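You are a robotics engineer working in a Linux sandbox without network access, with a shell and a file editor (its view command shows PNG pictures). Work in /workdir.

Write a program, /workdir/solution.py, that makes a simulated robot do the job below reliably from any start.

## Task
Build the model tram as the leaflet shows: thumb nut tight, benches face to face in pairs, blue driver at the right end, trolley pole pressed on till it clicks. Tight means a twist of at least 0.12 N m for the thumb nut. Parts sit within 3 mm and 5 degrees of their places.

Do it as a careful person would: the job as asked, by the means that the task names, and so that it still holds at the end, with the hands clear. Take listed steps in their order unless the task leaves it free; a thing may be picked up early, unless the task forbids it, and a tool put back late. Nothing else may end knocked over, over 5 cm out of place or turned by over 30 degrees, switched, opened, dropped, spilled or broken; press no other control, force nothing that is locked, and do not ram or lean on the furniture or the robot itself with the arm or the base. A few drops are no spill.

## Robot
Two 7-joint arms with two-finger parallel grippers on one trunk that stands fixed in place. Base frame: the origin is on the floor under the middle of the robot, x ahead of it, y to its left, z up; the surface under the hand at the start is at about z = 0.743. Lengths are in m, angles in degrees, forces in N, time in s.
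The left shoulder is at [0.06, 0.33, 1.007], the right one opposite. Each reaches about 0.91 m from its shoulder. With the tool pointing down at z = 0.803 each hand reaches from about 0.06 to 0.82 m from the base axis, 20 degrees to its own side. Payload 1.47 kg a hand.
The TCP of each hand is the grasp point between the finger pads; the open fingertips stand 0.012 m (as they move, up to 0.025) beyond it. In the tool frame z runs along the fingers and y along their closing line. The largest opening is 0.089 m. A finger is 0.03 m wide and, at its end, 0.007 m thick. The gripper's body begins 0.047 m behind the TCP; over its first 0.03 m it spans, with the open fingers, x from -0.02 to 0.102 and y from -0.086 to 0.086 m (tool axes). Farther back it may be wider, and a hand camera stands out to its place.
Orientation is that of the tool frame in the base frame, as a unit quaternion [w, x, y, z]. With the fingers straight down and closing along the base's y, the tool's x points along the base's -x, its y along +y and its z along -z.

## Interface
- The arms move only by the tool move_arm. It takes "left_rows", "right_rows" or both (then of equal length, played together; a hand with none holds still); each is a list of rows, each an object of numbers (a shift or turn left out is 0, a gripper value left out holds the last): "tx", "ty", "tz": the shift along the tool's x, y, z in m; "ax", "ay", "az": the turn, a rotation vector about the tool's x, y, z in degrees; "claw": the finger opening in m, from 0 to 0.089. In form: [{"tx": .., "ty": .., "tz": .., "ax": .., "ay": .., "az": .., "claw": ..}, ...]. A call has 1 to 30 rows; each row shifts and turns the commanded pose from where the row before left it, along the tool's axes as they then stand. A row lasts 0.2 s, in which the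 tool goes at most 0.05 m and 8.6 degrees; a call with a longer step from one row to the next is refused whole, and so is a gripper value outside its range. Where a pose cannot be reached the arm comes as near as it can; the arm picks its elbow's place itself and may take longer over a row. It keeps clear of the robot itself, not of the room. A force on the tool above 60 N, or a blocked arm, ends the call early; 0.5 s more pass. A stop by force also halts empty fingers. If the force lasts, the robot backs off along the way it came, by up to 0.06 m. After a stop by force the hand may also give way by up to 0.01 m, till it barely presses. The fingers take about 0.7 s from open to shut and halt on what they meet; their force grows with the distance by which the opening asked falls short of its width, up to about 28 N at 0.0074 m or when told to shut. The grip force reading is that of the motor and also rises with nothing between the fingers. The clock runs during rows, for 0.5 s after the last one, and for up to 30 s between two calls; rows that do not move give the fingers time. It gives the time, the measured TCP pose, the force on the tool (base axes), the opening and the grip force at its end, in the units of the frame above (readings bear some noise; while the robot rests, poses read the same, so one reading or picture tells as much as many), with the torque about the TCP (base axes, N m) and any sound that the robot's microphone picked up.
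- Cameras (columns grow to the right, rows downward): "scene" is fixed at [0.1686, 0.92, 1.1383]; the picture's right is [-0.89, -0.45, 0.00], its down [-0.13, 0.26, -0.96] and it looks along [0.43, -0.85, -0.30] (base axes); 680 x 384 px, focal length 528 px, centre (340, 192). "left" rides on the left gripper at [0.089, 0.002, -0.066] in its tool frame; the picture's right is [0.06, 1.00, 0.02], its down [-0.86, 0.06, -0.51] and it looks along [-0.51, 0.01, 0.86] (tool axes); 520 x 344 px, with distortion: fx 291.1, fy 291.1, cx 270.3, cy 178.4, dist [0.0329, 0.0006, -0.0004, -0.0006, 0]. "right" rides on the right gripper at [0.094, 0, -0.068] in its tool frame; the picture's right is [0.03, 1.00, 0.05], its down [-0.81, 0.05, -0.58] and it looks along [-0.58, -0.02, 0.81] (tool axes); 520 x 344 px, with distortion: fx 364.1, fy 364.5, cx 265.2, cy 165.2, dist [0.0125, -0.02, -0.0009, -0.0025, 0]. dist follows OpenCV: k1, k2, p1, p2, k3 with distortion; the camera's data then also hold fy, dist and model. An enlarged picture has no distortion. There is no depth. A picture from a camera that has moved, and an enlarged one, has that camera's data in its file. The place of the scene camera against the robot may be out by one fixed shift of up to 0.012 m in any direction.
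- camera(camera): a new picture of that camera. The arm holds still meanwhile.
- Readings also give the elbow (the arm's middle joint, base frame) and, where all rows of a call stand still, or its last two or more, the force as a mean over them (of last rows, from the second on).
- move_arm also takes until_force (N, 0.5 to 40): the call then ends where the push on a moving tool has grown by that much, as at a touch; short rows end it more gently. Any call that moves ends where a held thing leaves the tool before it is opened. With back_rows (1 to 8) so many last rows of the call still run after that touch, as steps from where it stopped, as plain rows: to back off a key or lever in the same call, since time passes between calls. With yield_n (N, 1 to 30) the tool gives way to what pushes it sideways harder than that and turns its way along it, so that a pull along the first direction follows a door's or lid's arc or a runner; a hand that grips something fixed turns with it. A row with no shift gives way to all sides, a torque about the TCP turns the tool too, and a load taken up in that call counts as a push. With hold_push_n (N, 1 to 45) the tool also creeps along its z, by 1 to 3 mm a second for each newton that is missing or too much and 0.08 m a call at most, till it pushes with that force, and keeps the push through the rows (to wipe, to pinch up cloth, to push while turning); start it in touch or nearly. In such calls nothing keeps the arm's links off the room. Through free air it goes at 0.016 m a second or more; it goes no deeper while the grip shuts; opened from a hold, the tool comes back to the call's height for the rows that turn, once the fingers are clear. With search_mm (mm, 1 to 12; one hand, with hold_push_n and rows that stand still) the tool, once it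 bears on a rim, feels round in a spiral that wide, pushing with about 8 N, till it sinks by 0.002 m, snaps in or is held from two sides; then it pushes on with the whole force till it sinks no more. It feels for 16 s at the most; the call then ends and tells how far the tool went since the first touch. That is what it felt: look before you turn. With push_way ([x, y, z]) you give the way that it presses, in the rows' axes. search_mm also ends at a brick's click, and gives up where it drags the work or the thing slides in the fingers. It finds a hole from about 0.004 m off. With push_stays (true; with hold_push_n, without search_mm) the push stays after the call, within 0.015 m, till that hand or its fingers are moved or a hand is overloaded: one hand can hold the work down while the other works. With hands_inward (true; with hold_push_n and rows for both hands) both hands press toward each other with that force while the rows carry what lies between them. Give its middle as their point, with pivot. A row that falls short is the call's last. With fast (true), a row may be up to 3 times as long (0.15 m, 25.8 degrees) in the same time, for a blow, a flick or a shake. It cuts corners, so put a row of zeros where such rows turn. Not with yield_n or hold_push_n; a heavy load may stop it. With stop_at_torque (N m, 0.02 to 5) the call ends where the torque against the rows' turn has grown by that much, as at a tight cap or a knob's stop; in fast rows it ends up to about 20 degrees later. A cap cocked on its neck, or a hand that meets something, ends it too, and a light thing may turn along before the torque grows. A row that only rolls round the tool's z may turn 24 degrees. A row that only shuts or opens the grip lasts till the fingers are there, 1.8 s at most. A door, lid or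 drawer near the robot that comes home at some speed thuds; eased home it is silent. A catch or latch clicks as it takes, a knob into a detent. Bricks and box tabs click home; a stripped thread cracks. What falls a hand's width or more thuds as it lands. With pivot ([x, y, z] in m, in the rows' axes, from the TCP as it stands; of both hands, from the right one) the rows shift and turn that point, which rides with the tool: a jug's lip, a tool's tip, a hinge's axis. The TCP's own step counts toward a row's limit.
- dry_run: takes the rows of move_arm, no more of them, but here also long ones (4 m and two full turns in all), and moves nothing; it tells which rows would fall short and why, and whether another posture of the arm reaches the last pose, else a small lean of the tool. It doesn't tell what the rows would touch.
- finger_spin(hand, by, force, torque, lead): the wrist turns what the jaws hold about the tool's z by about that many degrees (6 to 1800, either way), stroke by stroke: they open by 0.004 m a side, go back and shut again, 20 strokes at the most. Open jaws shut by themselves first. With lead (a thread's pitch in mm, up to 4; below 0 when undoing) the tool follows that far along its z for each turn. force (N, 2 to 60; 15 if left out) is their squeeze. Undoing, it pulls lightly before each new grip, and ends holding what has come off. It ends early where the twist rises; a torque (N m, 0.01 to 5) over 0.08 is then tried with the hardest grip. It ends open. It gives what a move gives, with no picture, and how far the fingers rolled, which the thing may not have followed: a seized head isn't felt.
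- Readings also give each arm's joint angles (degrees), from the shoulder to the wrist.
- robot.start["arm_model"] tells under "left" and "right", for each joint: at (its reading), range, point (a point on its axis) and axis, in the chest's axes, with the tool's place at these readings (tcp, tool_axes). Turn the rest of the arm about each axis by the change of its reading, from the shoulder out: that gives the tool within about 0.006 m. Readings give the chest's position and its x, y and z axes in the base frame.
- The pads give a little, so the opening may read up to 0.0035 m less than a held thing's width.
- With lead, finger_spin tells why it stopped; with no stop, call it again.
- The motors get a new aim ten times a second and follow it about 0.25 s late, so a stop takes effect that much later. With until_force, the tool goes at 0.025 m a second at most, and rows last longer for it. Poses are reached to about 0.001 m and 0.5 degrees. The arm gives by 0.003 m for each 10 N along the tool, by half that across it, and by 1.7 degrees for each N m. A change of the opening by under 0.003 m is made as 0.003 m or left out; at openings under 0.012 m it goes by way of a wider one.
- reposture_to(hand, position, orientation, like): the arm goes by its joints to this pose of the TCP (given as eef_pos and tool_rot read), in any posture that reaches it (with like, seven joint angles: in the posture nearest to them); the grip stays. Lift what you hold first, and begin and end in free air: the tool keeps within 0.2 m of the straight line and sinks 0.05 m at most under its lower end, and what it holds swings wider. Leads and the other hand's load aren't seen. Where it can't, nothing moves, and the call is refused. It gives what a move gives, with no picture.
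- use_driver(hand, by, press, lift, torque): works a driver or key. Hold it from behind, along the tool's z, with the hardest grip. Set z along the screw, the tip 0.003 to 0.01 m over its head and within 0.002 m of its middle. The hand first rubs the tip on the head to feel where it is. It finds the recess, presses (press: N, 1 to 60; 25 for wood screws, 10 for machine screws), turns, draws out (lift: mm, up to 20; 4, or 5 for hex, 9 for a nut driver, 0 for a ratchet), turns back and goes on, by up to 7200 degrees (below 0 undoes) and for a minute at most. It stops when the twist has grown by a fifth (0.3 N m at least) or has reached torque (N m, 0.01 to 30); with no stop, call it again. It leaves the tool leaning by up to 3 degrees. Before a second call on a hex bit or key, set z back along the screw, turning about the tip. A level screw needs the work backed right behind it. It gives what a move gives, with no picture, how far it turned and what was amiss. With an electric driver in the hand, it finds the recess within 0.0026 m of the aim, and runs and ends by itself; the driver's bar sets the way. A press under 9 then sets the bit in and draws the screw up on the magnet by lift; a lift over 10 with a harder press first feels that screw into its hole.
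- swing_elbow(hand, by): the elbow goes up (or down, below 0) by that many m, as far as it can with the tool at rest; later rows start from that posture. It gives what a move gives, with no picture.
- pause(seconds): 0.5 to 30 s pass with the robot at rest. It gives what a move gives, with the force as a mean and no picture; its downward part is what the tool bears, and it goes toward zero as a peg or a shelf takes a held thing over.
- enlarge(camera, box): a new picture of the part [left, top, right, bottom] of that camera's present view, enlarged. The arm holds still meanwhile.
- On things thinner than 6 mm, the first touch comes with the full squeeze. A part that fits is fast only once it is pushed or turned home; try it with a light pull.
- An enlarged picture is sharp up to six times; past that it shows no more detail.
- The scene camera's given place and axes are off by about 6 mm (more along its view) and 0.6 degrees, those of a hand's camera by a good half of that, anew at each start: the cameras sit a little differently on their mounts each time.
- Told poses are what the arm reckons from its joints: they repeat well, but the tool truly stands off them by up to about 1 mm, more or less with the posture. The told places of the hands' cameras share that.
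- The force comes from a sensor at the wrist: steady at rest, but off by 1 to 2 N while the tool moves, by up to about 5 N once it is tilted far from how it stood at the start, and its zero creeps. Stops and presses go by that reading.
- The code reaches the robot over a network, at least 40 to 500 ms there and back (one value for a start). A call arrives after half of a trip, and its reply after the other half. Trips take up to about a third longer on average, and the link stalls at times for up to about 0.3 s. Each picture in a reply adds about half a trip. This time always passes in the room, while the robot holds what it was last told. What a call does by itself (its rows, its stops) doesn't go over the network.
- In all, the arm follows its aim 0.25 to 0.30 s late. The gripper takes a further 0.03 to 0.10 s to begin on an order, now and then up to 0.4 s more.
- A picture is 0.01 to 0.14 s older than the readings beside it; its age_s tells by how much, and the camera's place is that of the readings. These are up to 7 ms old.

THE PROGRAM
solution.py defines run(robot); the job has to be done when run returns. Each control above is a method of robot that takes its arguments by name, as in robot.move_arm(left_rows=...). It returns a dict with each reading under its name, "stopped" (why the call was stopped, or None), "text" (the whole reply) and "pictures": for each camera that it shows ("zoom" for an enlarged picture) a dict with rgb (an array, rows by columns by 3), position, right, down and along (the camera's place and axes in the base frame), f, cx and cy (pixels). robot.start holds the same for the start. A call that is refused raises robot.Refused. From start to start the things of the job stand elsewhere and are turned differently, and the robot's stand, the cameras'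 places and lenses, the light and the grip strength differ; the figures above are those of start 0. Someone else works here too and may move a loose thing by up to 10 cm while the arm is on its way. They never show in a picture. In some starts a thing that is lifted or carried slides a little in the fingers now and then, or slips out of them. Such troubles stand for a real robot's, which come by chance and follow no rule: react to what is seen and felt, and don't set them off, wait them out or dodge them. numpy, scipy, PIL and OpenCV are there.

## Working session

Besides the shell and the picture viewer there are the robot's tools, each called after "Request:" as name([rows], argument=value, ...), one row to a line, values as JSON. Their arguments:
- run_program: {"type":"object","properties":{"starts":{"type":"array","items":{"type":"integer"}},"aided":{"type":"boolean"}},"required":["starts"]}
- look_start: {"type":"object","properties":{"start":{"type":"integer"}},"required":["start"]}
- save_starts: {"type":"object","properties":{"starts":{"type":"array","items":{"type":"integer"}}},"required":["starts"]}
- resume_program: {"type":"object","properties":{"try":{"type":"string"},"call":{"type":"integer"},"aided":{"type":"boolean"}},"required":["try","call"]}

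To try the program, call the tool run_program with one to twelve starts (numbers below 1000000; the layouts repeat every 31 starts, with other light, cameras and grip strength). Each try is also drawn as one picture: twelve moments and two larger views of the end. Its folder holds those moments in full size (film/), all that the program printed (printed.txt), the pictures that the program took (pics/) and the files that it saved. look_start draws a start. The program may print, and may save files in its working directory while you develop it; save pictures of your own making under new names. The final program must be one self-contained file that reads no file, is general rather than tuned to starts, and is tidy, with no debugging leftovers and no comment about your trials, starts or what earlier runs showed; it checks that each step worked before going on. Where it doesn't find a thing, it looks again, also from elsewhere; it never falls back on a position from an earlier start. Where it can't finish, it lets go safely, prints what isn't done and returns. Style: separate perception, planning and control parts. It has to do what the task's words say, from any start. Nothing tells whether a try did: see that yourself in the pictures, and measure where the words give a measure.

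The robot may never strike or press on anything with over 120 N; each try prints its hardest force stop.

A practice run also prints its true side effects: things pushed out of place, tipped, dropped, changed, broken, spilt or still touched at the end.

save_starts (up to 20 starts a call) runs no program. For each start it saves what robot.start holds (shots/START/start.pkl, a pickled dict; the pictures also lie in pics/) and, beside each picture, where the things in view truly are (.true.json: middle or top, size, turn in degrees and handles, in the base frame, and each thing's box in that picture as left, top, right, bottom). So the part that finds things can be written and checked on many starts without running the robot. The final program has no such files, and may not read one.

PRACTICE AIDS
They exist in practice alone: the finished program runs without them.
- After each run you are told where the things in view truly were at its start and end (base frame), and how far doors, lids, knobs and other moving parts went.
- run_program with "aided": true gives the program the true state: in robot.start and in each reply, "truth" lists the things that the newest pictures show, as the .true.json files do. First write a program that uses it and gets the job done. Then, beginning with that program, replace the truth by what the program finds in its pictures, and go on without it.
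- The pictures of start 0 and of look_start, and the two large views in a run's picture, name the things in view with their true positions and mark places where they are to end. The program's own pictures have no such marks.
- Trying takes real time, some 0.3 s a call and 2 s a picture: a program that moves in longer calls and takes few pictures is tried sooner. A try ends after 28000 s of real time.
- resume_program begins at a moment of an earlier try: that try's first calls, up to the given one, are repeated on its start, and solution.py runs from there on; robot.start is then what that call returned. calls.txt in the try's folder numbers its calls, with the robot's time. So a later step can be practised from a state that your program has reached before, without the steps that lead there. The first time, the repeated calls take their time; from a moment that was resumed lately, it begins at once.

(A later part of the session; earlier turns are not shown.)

```bash
cd /workdir && wc -l src/*.py dev/*.py && cat src/a_geometry.py
```

```text
   238 src/a_geometry.py
   230 src/b_kit.py
   242 src/c_fit.py
   272 src/d_detect.py
   142 src/e_reach.py
   265 src/f_plan.py
   100 src/g_control.py
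    68 dev/ba.py
    82 dev/base0.py
     5 dev/build.py
    49 dev/collect.py
    30 dev/lib.py
    62 dev/models0.py
    16 dev/mont.py
    13 dev/montage.py
    28 dev/ortho.py
    15 dev/t1.py
    22 dev/t2.py
    40 dev/t3.py
    13 dev/t4.py
    37 dev/t5.py
    17 dev/t6.py
    20 dev/t7.py
     7 dev/truth.py
    26 dev/x1.py
    29 dev/x2.py
  2068 total
"""Builds the model tram of the leaflet with two arms and their hand cameras.

Lengths are in mm and angles in degrees; poses are 4 x 4 matrices in the base frame.
The parts: geometry, the kit's shapes, perception, planning, control, and the job itself.
"""
import functools
import itertools
from dataclasses import dataclass

import cv2
import numpy as np
from scipy.ndimage import maximum_filter1d
from scipy.optimize import least_squares
from scipy.spatial import ConvexHull
from scipy.spatial.transform import Rotation


# ======================================================================================
# Geometry
# ======================================================================================

X, Y, Z = np.eye(3)


def shift(x=0.0, y=0.0, z=0.0):
    pose = np.eye(4)
    pose[:3, 3] = x, y, z
    return pose


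def turn(rotvec):
    pose = np.eye(4)
    pose[:3, :3] = cv2.Rodrigues(np.radians(np.asarray(rotvec, float)))[0]
    return pose


def rotvec_of(pose):
    return Rotation.from_matrix(pose[:3, :3]).as_rotvec(degrees=True)


def inv(pose):
    out = np.eye(4)
    out[:3, :3] = pose[:3, :3].T
    out[:3, 3] = -pose[:3, 3] @ pose[:3, :3]
    return out


def apply(pose, points):
    return np.asarray(points, float) @ pose[:3, :3].T + pose[:3, 3]


def apply_each(poses, points):
    return points @ np.swapaxes(poses[..., :3, :3], -1, -2) + poses[..., None, :3, 3]


def nudge(pose, step, about=None):
    """The pose shifted by step[:3] and turned by step[3:] (outer axes) about a point."""
    about = pose[:3, 3] if about is None else about
    return shift(*(about + step[:3])) @ turn(step[3:]) @ shift(*-about) @ pose


def gap(pose, origin, point=(0, 0, 0)):
    """The step that takes origin to pose, turning about a point that rides on them."""
    return np.r_[apply(pose, point) - apply(origin, point), rotvec_of(pose @ inv(origin))]


def norm(v):
    return np.linalg.norm(v, axis=-1)


def dot(a, b):
    return (a * b).sum(-1, keepdims=True)


def unit(v):
    return v / np.maximum(norm(v), 1e-12)[..., None]


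def wrap(angle):
    return (angle + 180.0) % 360.0 - 180.0


def heading(v):
    return np.degrees(np.arctan2(v[1], v[0]))


def angle_between(a, b):
    return np.degrees(np.arccos(np.clip(unit(a) @ unit(b), -1, 1)))


def swing(a, b):
    """The rotation vector that turns direction a into direction b."""
    axis = np.cross(a, b)
    if norm(axis) < 1e-9:
        axis = np.cross(a, X if abs(a[0]) < 0.9 else Y)
    return unit(axis) * angle_between(a, b)


class Solid:
    """A convex piece of a shape; without a paint it is cut out of the other pieces."""

    def __init__(self, points, paint):
        self.points, self.paint = np.asarray(points, float), paint

    def moved(self, pose):
        return Solid(apply(pose, self.points), self.paint)

    def skin(self, spacing):
        """Points spread over the surface."""
        points = []
        for corners in self.points[ConvexHull(self.points).simplices]:
            count = int(1.5 * norm(corners - np.roll(corners, 1, 0)).max() / spacing) + 1
            i, j = np.triu_indices(count + 1)
            points.append(np.c_[i, j - i, count - j] @ corners / count)
        points = np.vstack([self.points, *points])
        return points[np.unique(np.rint(points / spacing), axis=0, return_index=True)[1]]

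    def faces_and_edges(self):
        hull = ConvexHull(self.points)
        same = np.abs(hull.equations[:, None] - hull.equations[None]).max(2) < 1e-6
        kept, face = np.unique(same.argmax(1), return_inverse=True)
        edges = [(*np.delete(corners, k), face[i], face[j])
                 for i, (corners, others) in enumerate(zip(hull.simplices, hull.neighbors))
                 for k, j in enumerate(others) if face[i] < face[j]]
        return hull.equations[kept], np.array(edges)


def span(extent):
    return (-extent / 2, extent / 2) if np.isscalar(extent) else extent


def block(xs, ys, zs, paint=None, at=(0, 0)):
    """A box; each extent is a (from, to) pair or a centred size."""
    return Solid(np.array(list(itertools.product(span(xs), span(ys), span(zs)))) + (*at, 0), paint)


def lathe(profile, paint=None, at=(0, 0), sides=16):
    """A round piece about z from (diameter, z) pairs."""
    a = np.arange(sides) * 2 * np.pi / sides
    ring = np.c_[np.cos(a), np.sin(a), 0 * a] * np.pi / sides / np.sin(np.pi / sides) / 2
    return Solid(np.vstack([ring * d + (*at, z) for d, z in profile]), paint)


def rod(diameter, zs, paint=None, at=(0, 0), sides=16):
    return lathe([(diameter, z) for z in span(zs)], paint, at, sides)


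class Shape:
    """A rigid thing made of convex pieces: it can be hit by rays and knows its edges."""

    def __init__(self, solids):
        self.solids = solids = sorted(solids, key=lambda s: s.paint is None)
        self.paints = np.array([PAINT[s.paint] for s in solids if s.paint])
        planes, edges = zip(*[s.faces_and_edges() for s in solids])
        self.first = np.cumsum([0] + [len(p) for p in planes])
        offsets = np.cumsum([0] + [len(s.points) for s in solids])
        self.planes = np.vstack(planes)
        self.vertices = np.vstack([s.points for s in solids])
        self.edges = np.vstack([e + (v, v, f, f) for e, v, f in zip(edges, offsets, self.first)])
        self.hollow = self.edges[:, 2] >= self.first[len(self.paints)]
        self.smooth = (self.planes[self.edges[:, 2], :3] * self.planes[self.edges[:, 3], :3]).sum(1) > 0.85
        points = self.vertices[:offsets[len(self.paints)]]
        self.hull = points[ConvexHull(points).vertices]
        self.low, self.high = points.min(0), points.max(0)
        self.middle = (self.low + self.high) / 2
        self.radius = norm(self.hull - self.middle).max()

    def skin(self):
        return np.vstack([solid.skin(np.clip(self.radius / 10, 3, 25)) for solid in self.solids if solid.paint])

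    def cast(self, eye, rays):
        """Distance, surface normal and paint where unit rays from one eye first hit."""
        depth, normal, paint = np.full(len(rays), np.inf), np.zeros((len(rays), 3)), np.zeros(len(rays), int)
        slabs = (np.array([self.low, self.high])[:, None] - eye) / (rays + 1e-12)
        near = np.flatnonzero(np.maximum(slabs.min(0).max(1), 0) < slabs.max(0).min(1))
        if not len(near):
            return depth, normal, paint
        slope = (self.planes[:, :3] @ rays[near].T + 1e-12).astype(np.float32)
        reach = -(self.planes @ np.r_[eye, 1]).astype(np.float32)[:, None] / slope
        entry, leave = np.where(slope < 0, reach, -np.inf), np.where(slope > 0, reach, np.inf)
        ranges = list(zip(self.first, self.first[1:]))
        t_in = np.array([entry[a:b].max(0) for a, b in ranges])
        t_out = np.array([leave[a:b].min(0) for a, b in ranges])
        count = len(self.paints)
        t = t_in[:count]
        for cut in range(count, len(ranges)):
            t = np.where((t > t_in[cut] - 0.01) & (t < t_out[cut]), t_out[cut], t)
        t = np.where((t < t_out[:count] - 0.01) & (t > 0), t, np.inf)
        best = t.min(0)
        hit = np.isfinite(best)
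        plane = (reach[:, hit] == best[hit]).argmax(0)
        depth[near], paint[near] = best, self.paints[t.argmin(0)]
        normal[near[hit]] = self.planes[plane, :3] * -np.sign(slope[plane, np.flatnonzero(hit)])[:, None]
        return depth, normal, paint

    def outline(self, eye):
        """The edges that may show from an eye, as pairs of vertex numbers."""
        facing = (self.planes @ np.r_[eye, 1] > 0)[self.edges[:, 2:]]
        sharp = ~self.smooth & (facing.any(1) | self.hollow)
        return self.edges[sharp | (~self.hollow & (facing[:, 0] != facing[:, 1])), :2]

    def distance(self, points):
        """A lower bound of each point's distance from the pieces, below zero inside."""
        count = len(self.paints)
        planes = self.planes[:self.first[count]]
        height = planes[:, :3] @ points.T + planes[:, 3:]
        return np.min([height[a:b].max(0) for a, b in zip(self.first[:count], self.first[1:])], 0)


class Body:
    """A shape at a pose."""

    def __init__(self, kind, pose, shape=None):
        self.kind, self.pose, self.shape = kind, pose, shape or SHAPES[kind]

    def at(self, pose):
        return Body(self.kind, pose, self.shape)

    @property
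    def middle(self):
        return apply(self.pose, self.shape.middle)

    @property
    def hull(self):
        return apply(self.pose, self.shape.hull)


def cast(bodies, eye, rays):
    """Distance, normal, paint and body number (-1 for none) of each ray's first hit."""
    depth, normal = np.full(len(rays), 1e5), np.tile(Z, (len(rays), 1))
    paint, owner = np.full(len(rays), PAINT['table']), np.full(len(rays), -1)
    for number, body in enumerate(bodies):
        rotation = body.pose[:3, :3]
        d, n, p = body.shape.cast(apply(inv(body.pose), eye), rays @ rotation)
        first = d < depth
        depth[first], normal[first], paint[first], owner[first] = d[first], n[first] @ rotation.T, p[first], number
    return depth, normal, paint, owner
```

```bash
cd /workdir && cat src/b_kit.py src/c_fit.py
```

```text
# ======================================================================================
# The kit: what the things look like, where they can be held, and where they belong
# ======================================================================================

COLOURS = {
    'table': (67, 85, 66), 'red': (115, 40, 37), 'blue': (33, 49, 90), 'brown': (70, 42, 26),
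    'yellow': (125, 86, 13), 'cream': (170, 162, 140), 'brass': (90, 65, 10), 'wood': (140, 108, 72),
    'black': (36, 36, 34), 'grey': (89, 90, 90), 'steel': (105, 105, 98), 'cobble': (100, 94, 85),
    'kerb': (46, 43, 38), 'white': (150, 146, 135), 'skin': (115, 90, 62), 'finger': (30, 29, 25),
    'stripe': (75, 48, 22),
}
PAINT = {name: number for number, name in enumerate(COLOURS)}
ENDS = (-1, 1)
ALONG_X, ALONG_Y = turn((0, 90, 0)), turn((-90, 0, 0))


def plinth_solids():
    solids = [block(260, 110, (0, 11.99), 'kerb'), block(260, 110, (11.97, 12), 'cobble'),
              block(60, (-55.4, -54), (1.5, 10), 'brass'), block(26, 20, (12, 40), 'black'),
              lathe([(6, 40), (6, 62.5), (4, 64)], 'steel')]
    for y in (-15, 15):
        solids.append(block(260, 2.6, (12, 15), 'kerb', (0, y)))
        for x, way in itertools.product((-32, 32), ENDS):
            solids.append(Solid([(x + way * dx, y + dy, z) for dy in (-3, 3) for dx, z in
                                 ((5.2, 15), (5.2, 16.5), (11, 22.5), (14, 22.5), (14, 15))], 'black'))
    return solids


def wheelset_solids():
    solids = [rod(21.8, (12.5, 17.5), 'black', sides=20), rod(21.8, (-17.5, -12.5), 'black', sides=20),
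              rod(12, 25, 'grey'), rod(4, 52, 'steel')]
    return [solid.moved(ALONG_Y) for solid in solids]


def truck_solids():
    solids = [block(108, 50, (16, 20), 'black'), rod(6.8, (16, 20))]
    for end in ENDS:
        solids += [block(108, 5.3, (0, 16), 'black', (0, end * 22.35)), rod(6, (20, 24.5), 'black', (end * 39, 0)),
                   lathe([(6, 24.5), (4, 26)], 'steel', (end * 39, 0))]
    return solids


def floor_solids():
    solids = [block(220, 58, (0, 3), 'red'), block(220, 58, (3, 8), 'wood'), rod(6.6, (0, 8))]
    for end in ENDS:
        solids += [block(16.6, 24.6, (3, 8), at=(end * 24, 0)), block(16.6, 24.6, (3, 8), at=(end * 54, 0)),
                   rod(12.6, (3, 8), at=(end * 74, 0)), block(22.6, 48.6, (3, 8), at=(end * 95, 0)),
                   block(132.6, 10.6, (3, 8), at=(0, end * 21)), rod(6.6, (0, 8), at=(end * 39, 0))]
    return solids


def nut_solids():
    return [rod(21, (0, 10), 'brass', sides=24), rod(6.6, (0, 10))]


def bench_solids():
    return [block(16, 24, (0, 13.2), 'brown'), block((-8, -4), 24, (13.2, 28.7), 'brown'),
            block((-4, 7.5), 23, (13.2, 14.6), 'red')]


def figure_solids(paint):
    return [lathe([(12, 0), (12, 22.3), (5.4, 27.3)], paint), lathe([(11.9, 35.6), (9.2, 39)], paint),
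            lathe([(5.2, 27.3), (9, 29.9), (10.4, 32.5), (9, 35.6)], 'skin')]


def side_solids():
    wall = (-3, 1)
    return [block(132, 10, (0, 4.8), 'yellow'), block(132, wall, (4.8, 26.5), 'yellow'),
            block(132, wall, (48, 56), 'cream'), block(132, (-3.4, -2), (22.5, 26.3), 'stripe'),
            *[block(4.8, wall, (26.5, 48), 'cream', (post * 21.2, 0)) for post in range(-3, 4)]]


def cab_solids():
    front = (7, 11)
    solids = [block(22, 48, (0, 4), 'yellow'), block(front, 48, (0, 26.5), 'yellow'),
              block(front, 48, (48, 56), 'cream'), block((11, 11.4), 48, (22, 25.5), 'stripe'),
              rod(9, (11, 12.5), 'brass').moved(shift(z=15) @ ALONG_X)]
    for end in ENDS:
        wall = (0, end * 22)
        solids += [block(22, 4, (0, 26.5), 'yellow', wall), block(22, 4, (48, 56), 'cream', wall),
                   block(front, 4, (26.5, 48), 'cream', wall), block((-11, -7), 4, (26.5, 48), 'cream', wall),
                   block(front, 4, (26.5, 48), 'cream', (0, end * 8))]
    return solids


def roof_solids():
    return [block(200, 39, (0, 4), 'grey'), block(224, 56, (4, 13.3), 'grey'), block(136, 29, (13.3, 21), 'cream'),
            block(139.3, 32.3, (21, 23), 'grey'), lathe([(6, 23), (6, 29.5), (4, 31)], 'brass'),
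            *[block(12.6, 26.6, (8.3, 13.3), at=(end * 94, 0)) for end in ENDS]]


def box_solids():
    return [block(12, 26, (0, 16), 'red'), block(12.2, 20, (5.5, 14.5), 'white')]


POLE_ROD = shift(z=13) @ turn((0, -61, 0))


def pole_solids():
    return [rod(24, (0, 13), 'black', sides=20), rod(2.3, (0, 70.4), 'brass', sides=12).moved(POLE_ROD),
            rod(5.9, 2.2, 'brass', sides=12).moved(POLE_ROD @ shift(z=70.4) @ ALONG_Y)]


def rack_solids():
    return [block(150, 76, (0, 9), 'wood'), *[block(132.6, 10.6, (4, 9), at=(0, end * 22)) for end in ENDS]]


def leaflet_shape(ys):
    """The sloping leaflet as a flight of steps; its lower edge runs along y."""
    return Shape([block((x, 180), ys, (0, 1.7 * (x + 10)), 'white') for x in range(0, 150, 10)])


def finger_solids():
    """One finger and its links; the origin is at the tip of its pad, z runs toward the tip."""
    links = np.vstack([block(28, (2, 16), (-40, -34)).points, block(28, (-8, 54), (-75, -62)).points])
    return [block(29, (0, 2), (-36, -0.5), 'finger'), block(31, (2, 7.1), (-37, 0), 'finger'),
            block(16, (7.1, 14), (-45, -8.2), 'finger'), Solid(links, 'finger')]


SHAPES = {kind: Shape(solids) for kind, solids in {
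    'plinth': plinth_solids(), 'wheelset': wheelset_solids(), 'truck': truck_solids(), 'floor': floor_solids(),
    'nut': nut_solids(), 'bench': bench_solids(), 'driver': figure_solids('blue'),
    'passenger': figure_solids('red'), 'side': side_solids(), 'cab': cab_solids(), 'roof': roof_solids(),
    'box': box_solids(), 'pole': pole_solids(), 'rack': rack_solids(),
    'tray': [block(81, 54, (0, 6), 'wood')], 'peg': [block(40, 44, (0, 7.6), 'wood'), rod(5.6, (7.6, 14.5), 'wood')],
    'finger': finger_solids(),
}.items()}

COUNTS = {'plinth': 1, 'floor': 1, 'roof': 1, 'side': 2, 'rack': 1, 'truck': 1, 'tray': 1, 'cab': 2,
          'peg': 1, 'wheelset': 2, 'pole': 1, 'bench': 4, 'box': 2, 'nut': 1, 'driver': 1, 'passenger': 1}
FIXTURES = ('leaflet', 'rack', 'tray', 'peg', 'stray')
ROUND = ('nut', 'driver', 'passenger')
ONE_WAY = ('bench', 'side', 'cab', 'pole')
LYING_UPS = {
    'truck': [-Z, Y], 'floor': [-Z, Y], 'roof': [-Z, Y], 'nut': [X], 'driver': [X, -Z], 'passenger': [X, -Z],
    'bench': [X, -X, Y, -Y, unit(np.array([-15.5, 0, -12]))], 'cab': [X, -X, Y, -Y, -Z], 'box': [X, Y, -Z],
    'side': [unit(Y + 0.04 * Z), unit(-Y + 0.07 * Z)],
}


def ups(kind, toppled=True):
    """The directions of a thing that may point up while it rests; the usual ones come first."""
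    usual = [unit(np.array([0.17, end, 0.02])) for end in ENDS] if kind == 'pole' else [Z]
    return usual + (LYING_UPS.get(kind, []) if toppled else [])


def resting(kind, up, yaw, spot):
    """The pose of a thing that rests with its middle over a spot."""
    shape, pose = SHAPES[kind], turn(Z * yaw) @ turn(swing(up, Z))
    return shift(*(spot - np.r_[apply(pose, shape.middle)[:2], apply(pose, shape.hull)[:, 2].min()])) @ pose


def likenesses(kind):
    """The turns that leave a part as it is."""
    if kind in ROUND:
        return [turn(Z * angle) for angle in range(0, 360, 30)]
    if kind == 'wheelset':
        return [turn(Z * end) @ turn(Y * roll) for end in (0, 180) for roll in range(0, 360, 15)]
    return [np.eye(4)] if kind in ONE_WAY else [np.eye(4), turn(Z * 180)]


# Where a face tells a thing's front from its back: the marked strip and a plain one, as (xs, y, zs).
MARKS = {
    'plinth': ((np.linspace(-26, 26, 27), -55, (4, 6, 8)), (np.r_[-100:-40:4, 40:100:4], -55, (4, 6, 8))),
    'side': ((np.linspace(-55, 55, 40), -3, (23.7, 24.7)), (np.linspace(-55, 55, 40), -3, (15, 18))),
}

# Where fingers can take a part: the point between the pads, their closing line, and the width there.
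AROUND = [apply(turn(Z * angle), Y) for angle in range(0, 180, 30)]
PINCHES = {
    'plinth': [((0, 0, 33), Y, 20), ((0, 0, 33), X, 26)],
    'wheelset': [((0, 0, 0), Y, 52), ((0, 15, 0), X, 21.8), ((0, -15, 0), X, 21.8)],
    'truck': [((0, 0, 13), Y, 50)],
    'floor': [((x, 0, 4.5), Y, 58) for x in (0, -45, 45)],
    'nut': [((0, 0, 5), axis, 21) for axis in AROUND],
    'bench': [((-3, 0, 13), Y, 24), ((0, 0, 9), X, 16)],
    'driver': [((0, 0, 17), axis, 12) for axis in AROUND],
    'passenger': [((0, 0, 17), axis, 12) for axis in AROUND],
    'side': [((0, -1, 47), Y, 4), *[((x, -1, 28), Z, 56) for x in (0, -42, 42)]],
    'cab': [((0, 0, 21), Y, 48), ((0, 0, 48), Y, 48), *[((0, y, z), X, 22) for y in (-19, 19) for z in (21, 48)]],
    'roof': [*[((x, 0, 9), Y, 56) for x in (0, -40, 40, -80, 80)], *[((0, 0, 27), axis, 6) for axis in AROUND]],
    'box': [((0, 0, 10), Y, 26), ((0, 0, 10), X, 12)],
    'pole': [(apply(POLE_ROD, Z * along), POLE_ROD[:3, 0], 2.3) for along in (28, 40, 47)],
}

# The grip from above with which a part is built in: where the fingertips end, and the width along y.
SEATING_GRIPS = {
    'wheelset': ((0, 0, -7), 52), 'truck': ((0, 0, 6), 50), 'floor': ((0, 0, 1.3), 58), 'nut': ((0, 0, 2), 21),
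    'bench': ((0, 0, 7.5), 24), 'driver': ((7.5, 0, 12), 12), 'passenger': ((7.5, 0, 12), 12),
    'side': ((0, -1, 35), 4), 'cab': ((0, 0, 22), 48), 'roof': ((0, 0, 2.5), 56), 'box': ((0, 0, 7.5), 26),
    'pole': ((-5, 0, 3), 24),
}


@dataclass(eq=False)
class Seat:
    """Where a part belongs: its pose on an earlier part, and how far it slides down into it."""
    name: str
    kind: str
    base: str
    pose: np.ndarray
    depth: float


def facing(x, y, z, way):
    return shift(x, y, z) @ turn(Z * (0 if way > 0 else 180))


# The leaflet's steps in their order; x runs to the right for one who reads the plinth's nameplate.
SEATS = [
    Seat('left wheelset', 'wheelset', 'plinth', shift(-32, 0, 26), 9),
    Seat('right wheelset', 'wheelset', 'plinth', shift(32, 0, 26), 9),
    Seat('truck', 'truck', 'plinth', shift(z=24), 24),
    Seat('floor', 'floor', 'truck', shift(z=20), 20),
    Seat('thumb nut', 'nut', 'floor', shift(z=8), 12),
    *[Seat(f'bench {number}', 'bench', 'floor', facing(x, 0, 3, way), 5)
      for number, (x, way) in enumerate(((-54, 1), (-24, -1), (24, 1), (54, -1)), 1)],
    Seat('driver', 'driver', 'floor', facing(74, 0, 3, 1), 5),
    Seat('passenger', 'passenger', 'floor', facing(-74, 0, 3, -1), 5),
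    Seat('near side', 'side', 'floor', facing(0, -21, 3, 1), 5),
    Seat('far side', 'side', 'floor', facing(0, 21, 3, -1), 5),
    Seat('right cab', 'cab', 'floor', facing(95, 0, 3, 1), 5),
    Seat('left cab', 'cab', 'floor', facing(-95, 0, 3, -1), 5),
    Seat('roof', 'roof', 'floor', shift(z=55), 4),
    Seat('right destination box', 'box', 'roof', shift(94, 0, 8.3), 5),
    Seat('left destination box', 'box', 'roof', shift(-94, 0, 8.3), 5),
    Seat('trolley pole', 'pole', 'roof', facing(0, 0, 23, -1), 8),
]


# ======================================================================================
# Perception: fitting known shapes to the edges in pictures
# ======================================================================================

def tint(rgb):
    """Two colour ratios that shading leaves alone and a colour cast only shifts."""
    r, g, b = np.moveaxis(np.log(np.asarray(rgb, np.float32) + 10), -1, 0)
    return np.stack([r - g, (r + g) / 2 - b], -1)


def lightness(rgb):
    return np.log(np.asarray(rgb, np.float32).mean(-1) + 10)


TINTS, LIGHTNESSES = tint(list(COLOURS.values())), lightness(list(COLOURS.values()))
ON_TABLE = np.array([20, 20, 0.01, 0.01, 0.01, 30])
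ANY_POSE = np.array([20, 20, 20, 30, 30, 30.0])


def table_colour(image):
    """The colour of the greenest wide area in a picture."""
    smooth = cv2.blur(image, (9, 9))
    r, g, b = np.moveaxis(np.log(smooth + 4), -1, 0)
    greenness = np.minimum(g - r, g - b)
    return np.median(smooth[greenness > np.percentile(greenness, 95) - 0.08], 0)


class View:
    """A picture without distortion, its camera's pose, the fingers in it, and the table's colour."""

    def __init__(self, picture, pose, fingers=(), green=None):
        self.rgb, self.pose, self.fingers = picture['rgb'], pose, list(fingers)
        self.f, self.centre = picture['f'], np.array([picture['cx'], picture['cy']]) - 0.5
        self.size = np.array(self.rgb.shape[1::-1])
        self.soft = cv2.GaussianBlur(self.rgb.astype(np.float32), (0, 0), 0.7)
        self.green = table_colour(self.soft) if green is None else green

    @property
    def eye(self):
        return self.pose[:3, 3]

    def project(self, points):
        local = apply(inv(self.pose), points)
        return local[..., :2] / np.maximum(local[..., 2:], 1) * self.f + self.centre

    def rays(self, pixels):
        flat = (np.asarray(pixels) - self.centre) / self.f
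        return unit(np.concatenate([flat, np.ones_like(flat[..., :1])], -1) @ self.pose[:3, :3].T)

    def on_level(self, pixels, z):
        rays = self.rays(pixels)
        return self.eye + rays * (z - self.eye[2]) / np.minimum(rays[..., 2:], -1e-3)

    def shows(self, pixels, margin=0):
        return ((pixels >= margin) & (pixels <= self.size - 1 - margin)).all(-1)

    def sample(self, pixels, image=None):
        pixels = np.asarray(pixels, np.float32)
        return cv2.remap(self.soft if image is None else image, pixels[..., 0], pixels[..., 1],
                         cv2.INTER_LINEAR, borderMode=cv2.BORDER_REPLICATE)

    def pixel_size(self, point):
        return (point - self.eye) @ self.pose[:3, 2] / self.f


class Trace:
    """Points on a body's visible edges, and the picture's edges found across each of them."""

    def __init__(self, view, body, others, reach, count=500):
        self.view, self.pixel = view, max(view.pixel_size(body.middle), 0.02)
        self._pick_points(body, count)
        self._keep_visible(body, others)
        self.reach = int(np.clip(reach / self.pixel, 4, 70))
        if len(self.points):
            self._find_edges()

    def _keep(self, good):
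        for name in ('points', 'pixels', 'across', 'source'):
            setattr(self, name, getattr(self, name)[good])

    def _pick_points(self, body, count):
        view, shape = self.view, body.shape
        edges = shape.outline(apply(inv(body.pose), view.eye))
        ends = view.project(apply(body.pose, shape.vertices[edges]))
        length = np.minimum(norm(ends[:, 1] - ends[:, 0]), 1500)
        total = np.cumsum(length)
        marks = np.arange(1, total[-1], np.clip(total[-1] / (3 * count), 2, 12))
        edge = np.searchsorted(total, marks)
        share = (1 - (total[edge] - marks) / length[edge])[:, None]
        self.source = np.c_[edges[edge], share]
        self.points = shape.vertices[edges[edge, 0]] * (1 - share) + shape.vertices[edges[edge, 1]] * share
        self.pixels = view.project(apply(body.pose, self.points))
        self.across = unit(ends[edge, 1] - ends[edge, 0])[:, ::-1] * (1, -1)
        self._keep(view.shows(self.pixels, 3))

    def _keep_visible(self, body, others):
        view, count = self.view, len(self.points)
        aside = self.across * np.clip(0.25 / self.pixel, 1, 2.5)
        rays = view.rays(np.vstack([self.pixels - aside, self.pixels + aside]))
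        depth, normal, paint, owner = (a.reshape(2, count, *a.shape[1:])
                                       for a in cast([body, *others, *view.fingers], view.eye, rays))
        behind = depth - norm(apply(body.pose, self.points) - view.eye)
        slack = 1.2 + 2 * self.pixel
        seen = ((np.abs(behind) < slack) & (owner == 0)).any(0) & ((behind > -slack) | (owner == 0)).all(0)
        seen &= behind.max(0) > -slack / 2
        painted = paint[0] != paint[1]
        good = seen & (painted | ((normal[0] * normal[1]).sum(1) < 0.8) | (np.ptp(depth, axis=0) > 4))
        self.contrast = (TINTS[paint[1]] - TINTS[paint[0]])[good]
        self.weight = np.where(painted, 1.0, 0.5)[good]
        self._keep(good)

    def _find_edges(self):
        steps = np.arange(-self.reach - 2, self.reach + 3)
        line = self.pixels[:, None] + steps[:, None] * self.across[:, None]
        along = (self.across[:, ::-1] * (1, -1))[:, None]
        colour = np.mean([self.view.sample(line + k * along) for k in (-2, -1, 0, 1, 2)], 0)
        rise = norm(colour[:, 2:] - colour[:, :-2])
        before, here, after = rise[:, :-2], rise[:, 1:-1], rise[:, 2:]
        hue, light = tint(colour), lightness(colour)
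        miss = norm(hue[:, 4:] - hue[:, :-4] - 0.85 * self.contrast[:, None])
        leeway = 0.2 + 0.35 * norm(self.contrast)[:, None] + 0.4 * np.abs(light[:, 4:] - light[:, :-4])
        agrees = np.exp(-0.5 * (miss / leeway) ** 2)
        clear = (here / (3 + 0.06 * colour[:, 2:-2].mean(2))) ** 2
        score = clear / (1 + clear) * (0.1 + 0.9 * agrees) * ((here > before) & (here >= after))
        place = steps[2:-2] + np.clip((after - before) / np.maximum(4 * here - 2 * before - 2 * after, 1e-6), -.5, .5)
        best = np.argsort(-score, 1)[:, :6]
        self.score, self.offset = np.take_along_axis(score, best, 1), np.take_along_axis(place, best, 1)

    def travel(self, pose):
        """How many pixels each point has moved across its edge with the body at a pose."""
        return ((self.view.project(apply(pose, self.points)) - self.pixels) * self.across).sum(1)

    def slopes(self, pose, about):
        """Each point's travel for a unit step of the body, in each of its six freedoms."""
        points = apply(pose, self.points)
        local = apply(inv(self.view.pose), points)
        pull = np.c_[self.across, -(self.across * local[:, :2]).sum(1) / local[:, 2]] * (self.view.f / local[:, 2:])
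        pull = pull @ self.view.pose[:3, :3].T
        return np.c_[pull, np.radians(np.cross(points - about, pull))]

    def match(self, pose, blur):
        """For each point, the way to the edges near it and how much they count."""
        way = self.offset - self.travel(pose)[:, None]
        near = self.score * np.exp(-0.5 * (way / blur) ** 2)
        total = near.sum(1)
        sharp = near ** 2
        return (sharp * way).sum(1) / (sharp.sum(1) + 1e-12), self.weight * total / (total + 0.25)

    def support(self, pose):
        way = self.offset - self.travel(pose)[:, None]
        blur = max(1.2, 0.25 / self.pixel)
        return (np.minimum(1, self.score * 1.6) * np.exp(-0.5 * (way / blur) ** 2)).max(1)


class Fit:
    """A body's pose as fitted to views; quality is the share of its edges that were found."""

    def __init__(self, body, views, others=(), freedom=ON_TABLE, reach=4.0, axes=np.eye(3)):
        self.body, self.views, self.others = body.at(body.pose), views, others
        self.start, self.axes = body.pose, np.kron(np.eye(2), axes)
        self.freedom = np.asarray(freedom, float)
        self.stiffness = self.axes @ np.diag(self.freedom ** -2) @ self.axes.T
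        self.quality, self.count, self.knowledge = 0.0, 0, self.stiffness
        while self._trace(reach):
            if reach > 1.0:
                self._sweep(reach)
            self._settle(reach)
            if reach <= 1.0:
                self._judge()
                break
            reach = max(1.0, reach / 3)

    @property
    def pose(self):
        return self.body.pose

    def _trace(self, reach):
        traces = [Trace(view, self.body, self.others, 1.3 * reach) for view in self.views]
        self.traces = [t for t in traces if len(t.points) >= 12]
        return bool(self.traces)

    def _sweep(self, reach):
        """Tries many small steps at once and takes the one that lays most edges on edges."""
        limit = np.minimum(2 * self.freedom, np.repeat([reach, min(15, np.degrees(reach / self.body.shape.radius))], 3))
        slopes = [t.slopes(self.pose, self.body.middle) @ self.axes for t in self.traces]
        draws = np.random.default_rng(0).uniform(-1, 1, (1200, 6)) * limit
        draws[0] = 0
        best = np.zeros(6)
        for scale in (1, 0.3):
            steps = np.clip(best + draws * scale, -limit, limit)
            total = np.zeros(len(steps))
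            for t, slope in zip(self.traces, slopes):
                some = np.arange(0, len(slope), 1 + len(slope) // 300)
                blur = max(1.0, 0.2 * scale * reach / t.pixel)
                grid = np.arange(-t.reach - 1, t.reach + 2)
                field = (t.score[some, :, None] * np.exp(-0.5 * ((t.offset[some, :, None] - grid) / blur) ** 2)).max(1)
                field[:, [0, -1]] = 0
                cell = np.clip(np.rint(slope[some] @ steps.T).astype(int) + t.reach + 1, 0, len(grid) - 1)
                total += t.weight[some] @ np.take_along_axis(field, cell, 1) / t.weight[some].sum()
            best = steps[np.argmax(total - 0.004 * ((steps / limit) ** 2).sum(1))]
        self.body.pose = nudge(self.pose, self.axes @ best, self.body.middle)

    def _settle(self, reach):
        for share in (0.3, 0.25, 0.2, 0.15, 0.15, 0.12, 0.12, 0.12):
            middle = self.body.middle
            matrix = self.stiffness.copy()
            pull = -self.stiffness @ gap(self.pose, self.start, self.body.shape.middle)
            for t in self.traces:
                way, weight = t.match(self.pose, max(1.0, share * min(reach, 3) / t.pixel, 0.2 / t.pixel))
                slope = t.slopes(self.pose, middle)
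                weight = weight * min(1, 60 / len(way)) / max(0.7, 0.12 / t.pixel) ** 2
                matrix += slope.T @ (slope * weight[:, None])
                pull += slope.T @ (way * weight)
            self.body.pose = nudge(self.pose, np.linalg.solve(matrix, pull), middle)
            self.knowledge = matrix

    def _judge(self):
        found = sum(t.weight @ t.support(self.pose) for t in self.traces)
        self.quality = found / sum(t.weight.sum() for t in self.traces)
        self.count = sum(len(t.points) for t in self.traces)


def calibrate(fits):
    """The correction to a camera's told place, and the true pose of the flat thing that it saw in fits."""
    middle = fits[0].body.shape.middle
    rough = shift(*fits[0].pose[:3, 3]) @ turn(Z * heading(fits[0].pose[:3, 0]))
    arm_error = np.diag(np.repeat([0.3, 0.08], 3) ** 2)
    weights = [np.linalg.inv(np.linalg.cholesky(np.linalg.inv(fit.knowledge) + arm_error)) for fit in fits]

    def unpack(p):
        return shift(*p[:3]) @ turn(p[3:6]), nudge(rough, np.r_[p[6:9], 0, 0, p[9]])

    def misses(p):
        correction, pose = unpack(p)
        seeming = [fit.views[0].pose @ inv(correction) @ inv(fit.views[0].pose) @ pose for fit in fits]
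        return np.concatenate([p[:3] / 4, p[3:6] / 0.6,
                               *[w @ gap(s, fit.pose, middle) for w, s, fit in zip(weights, seeming, fits)]])

    plain = least_squares(misses, np.zeros(10)).x
    return unpack(least_squares(misses, plain, loss='soft_l1', f_scale=2).x)
```

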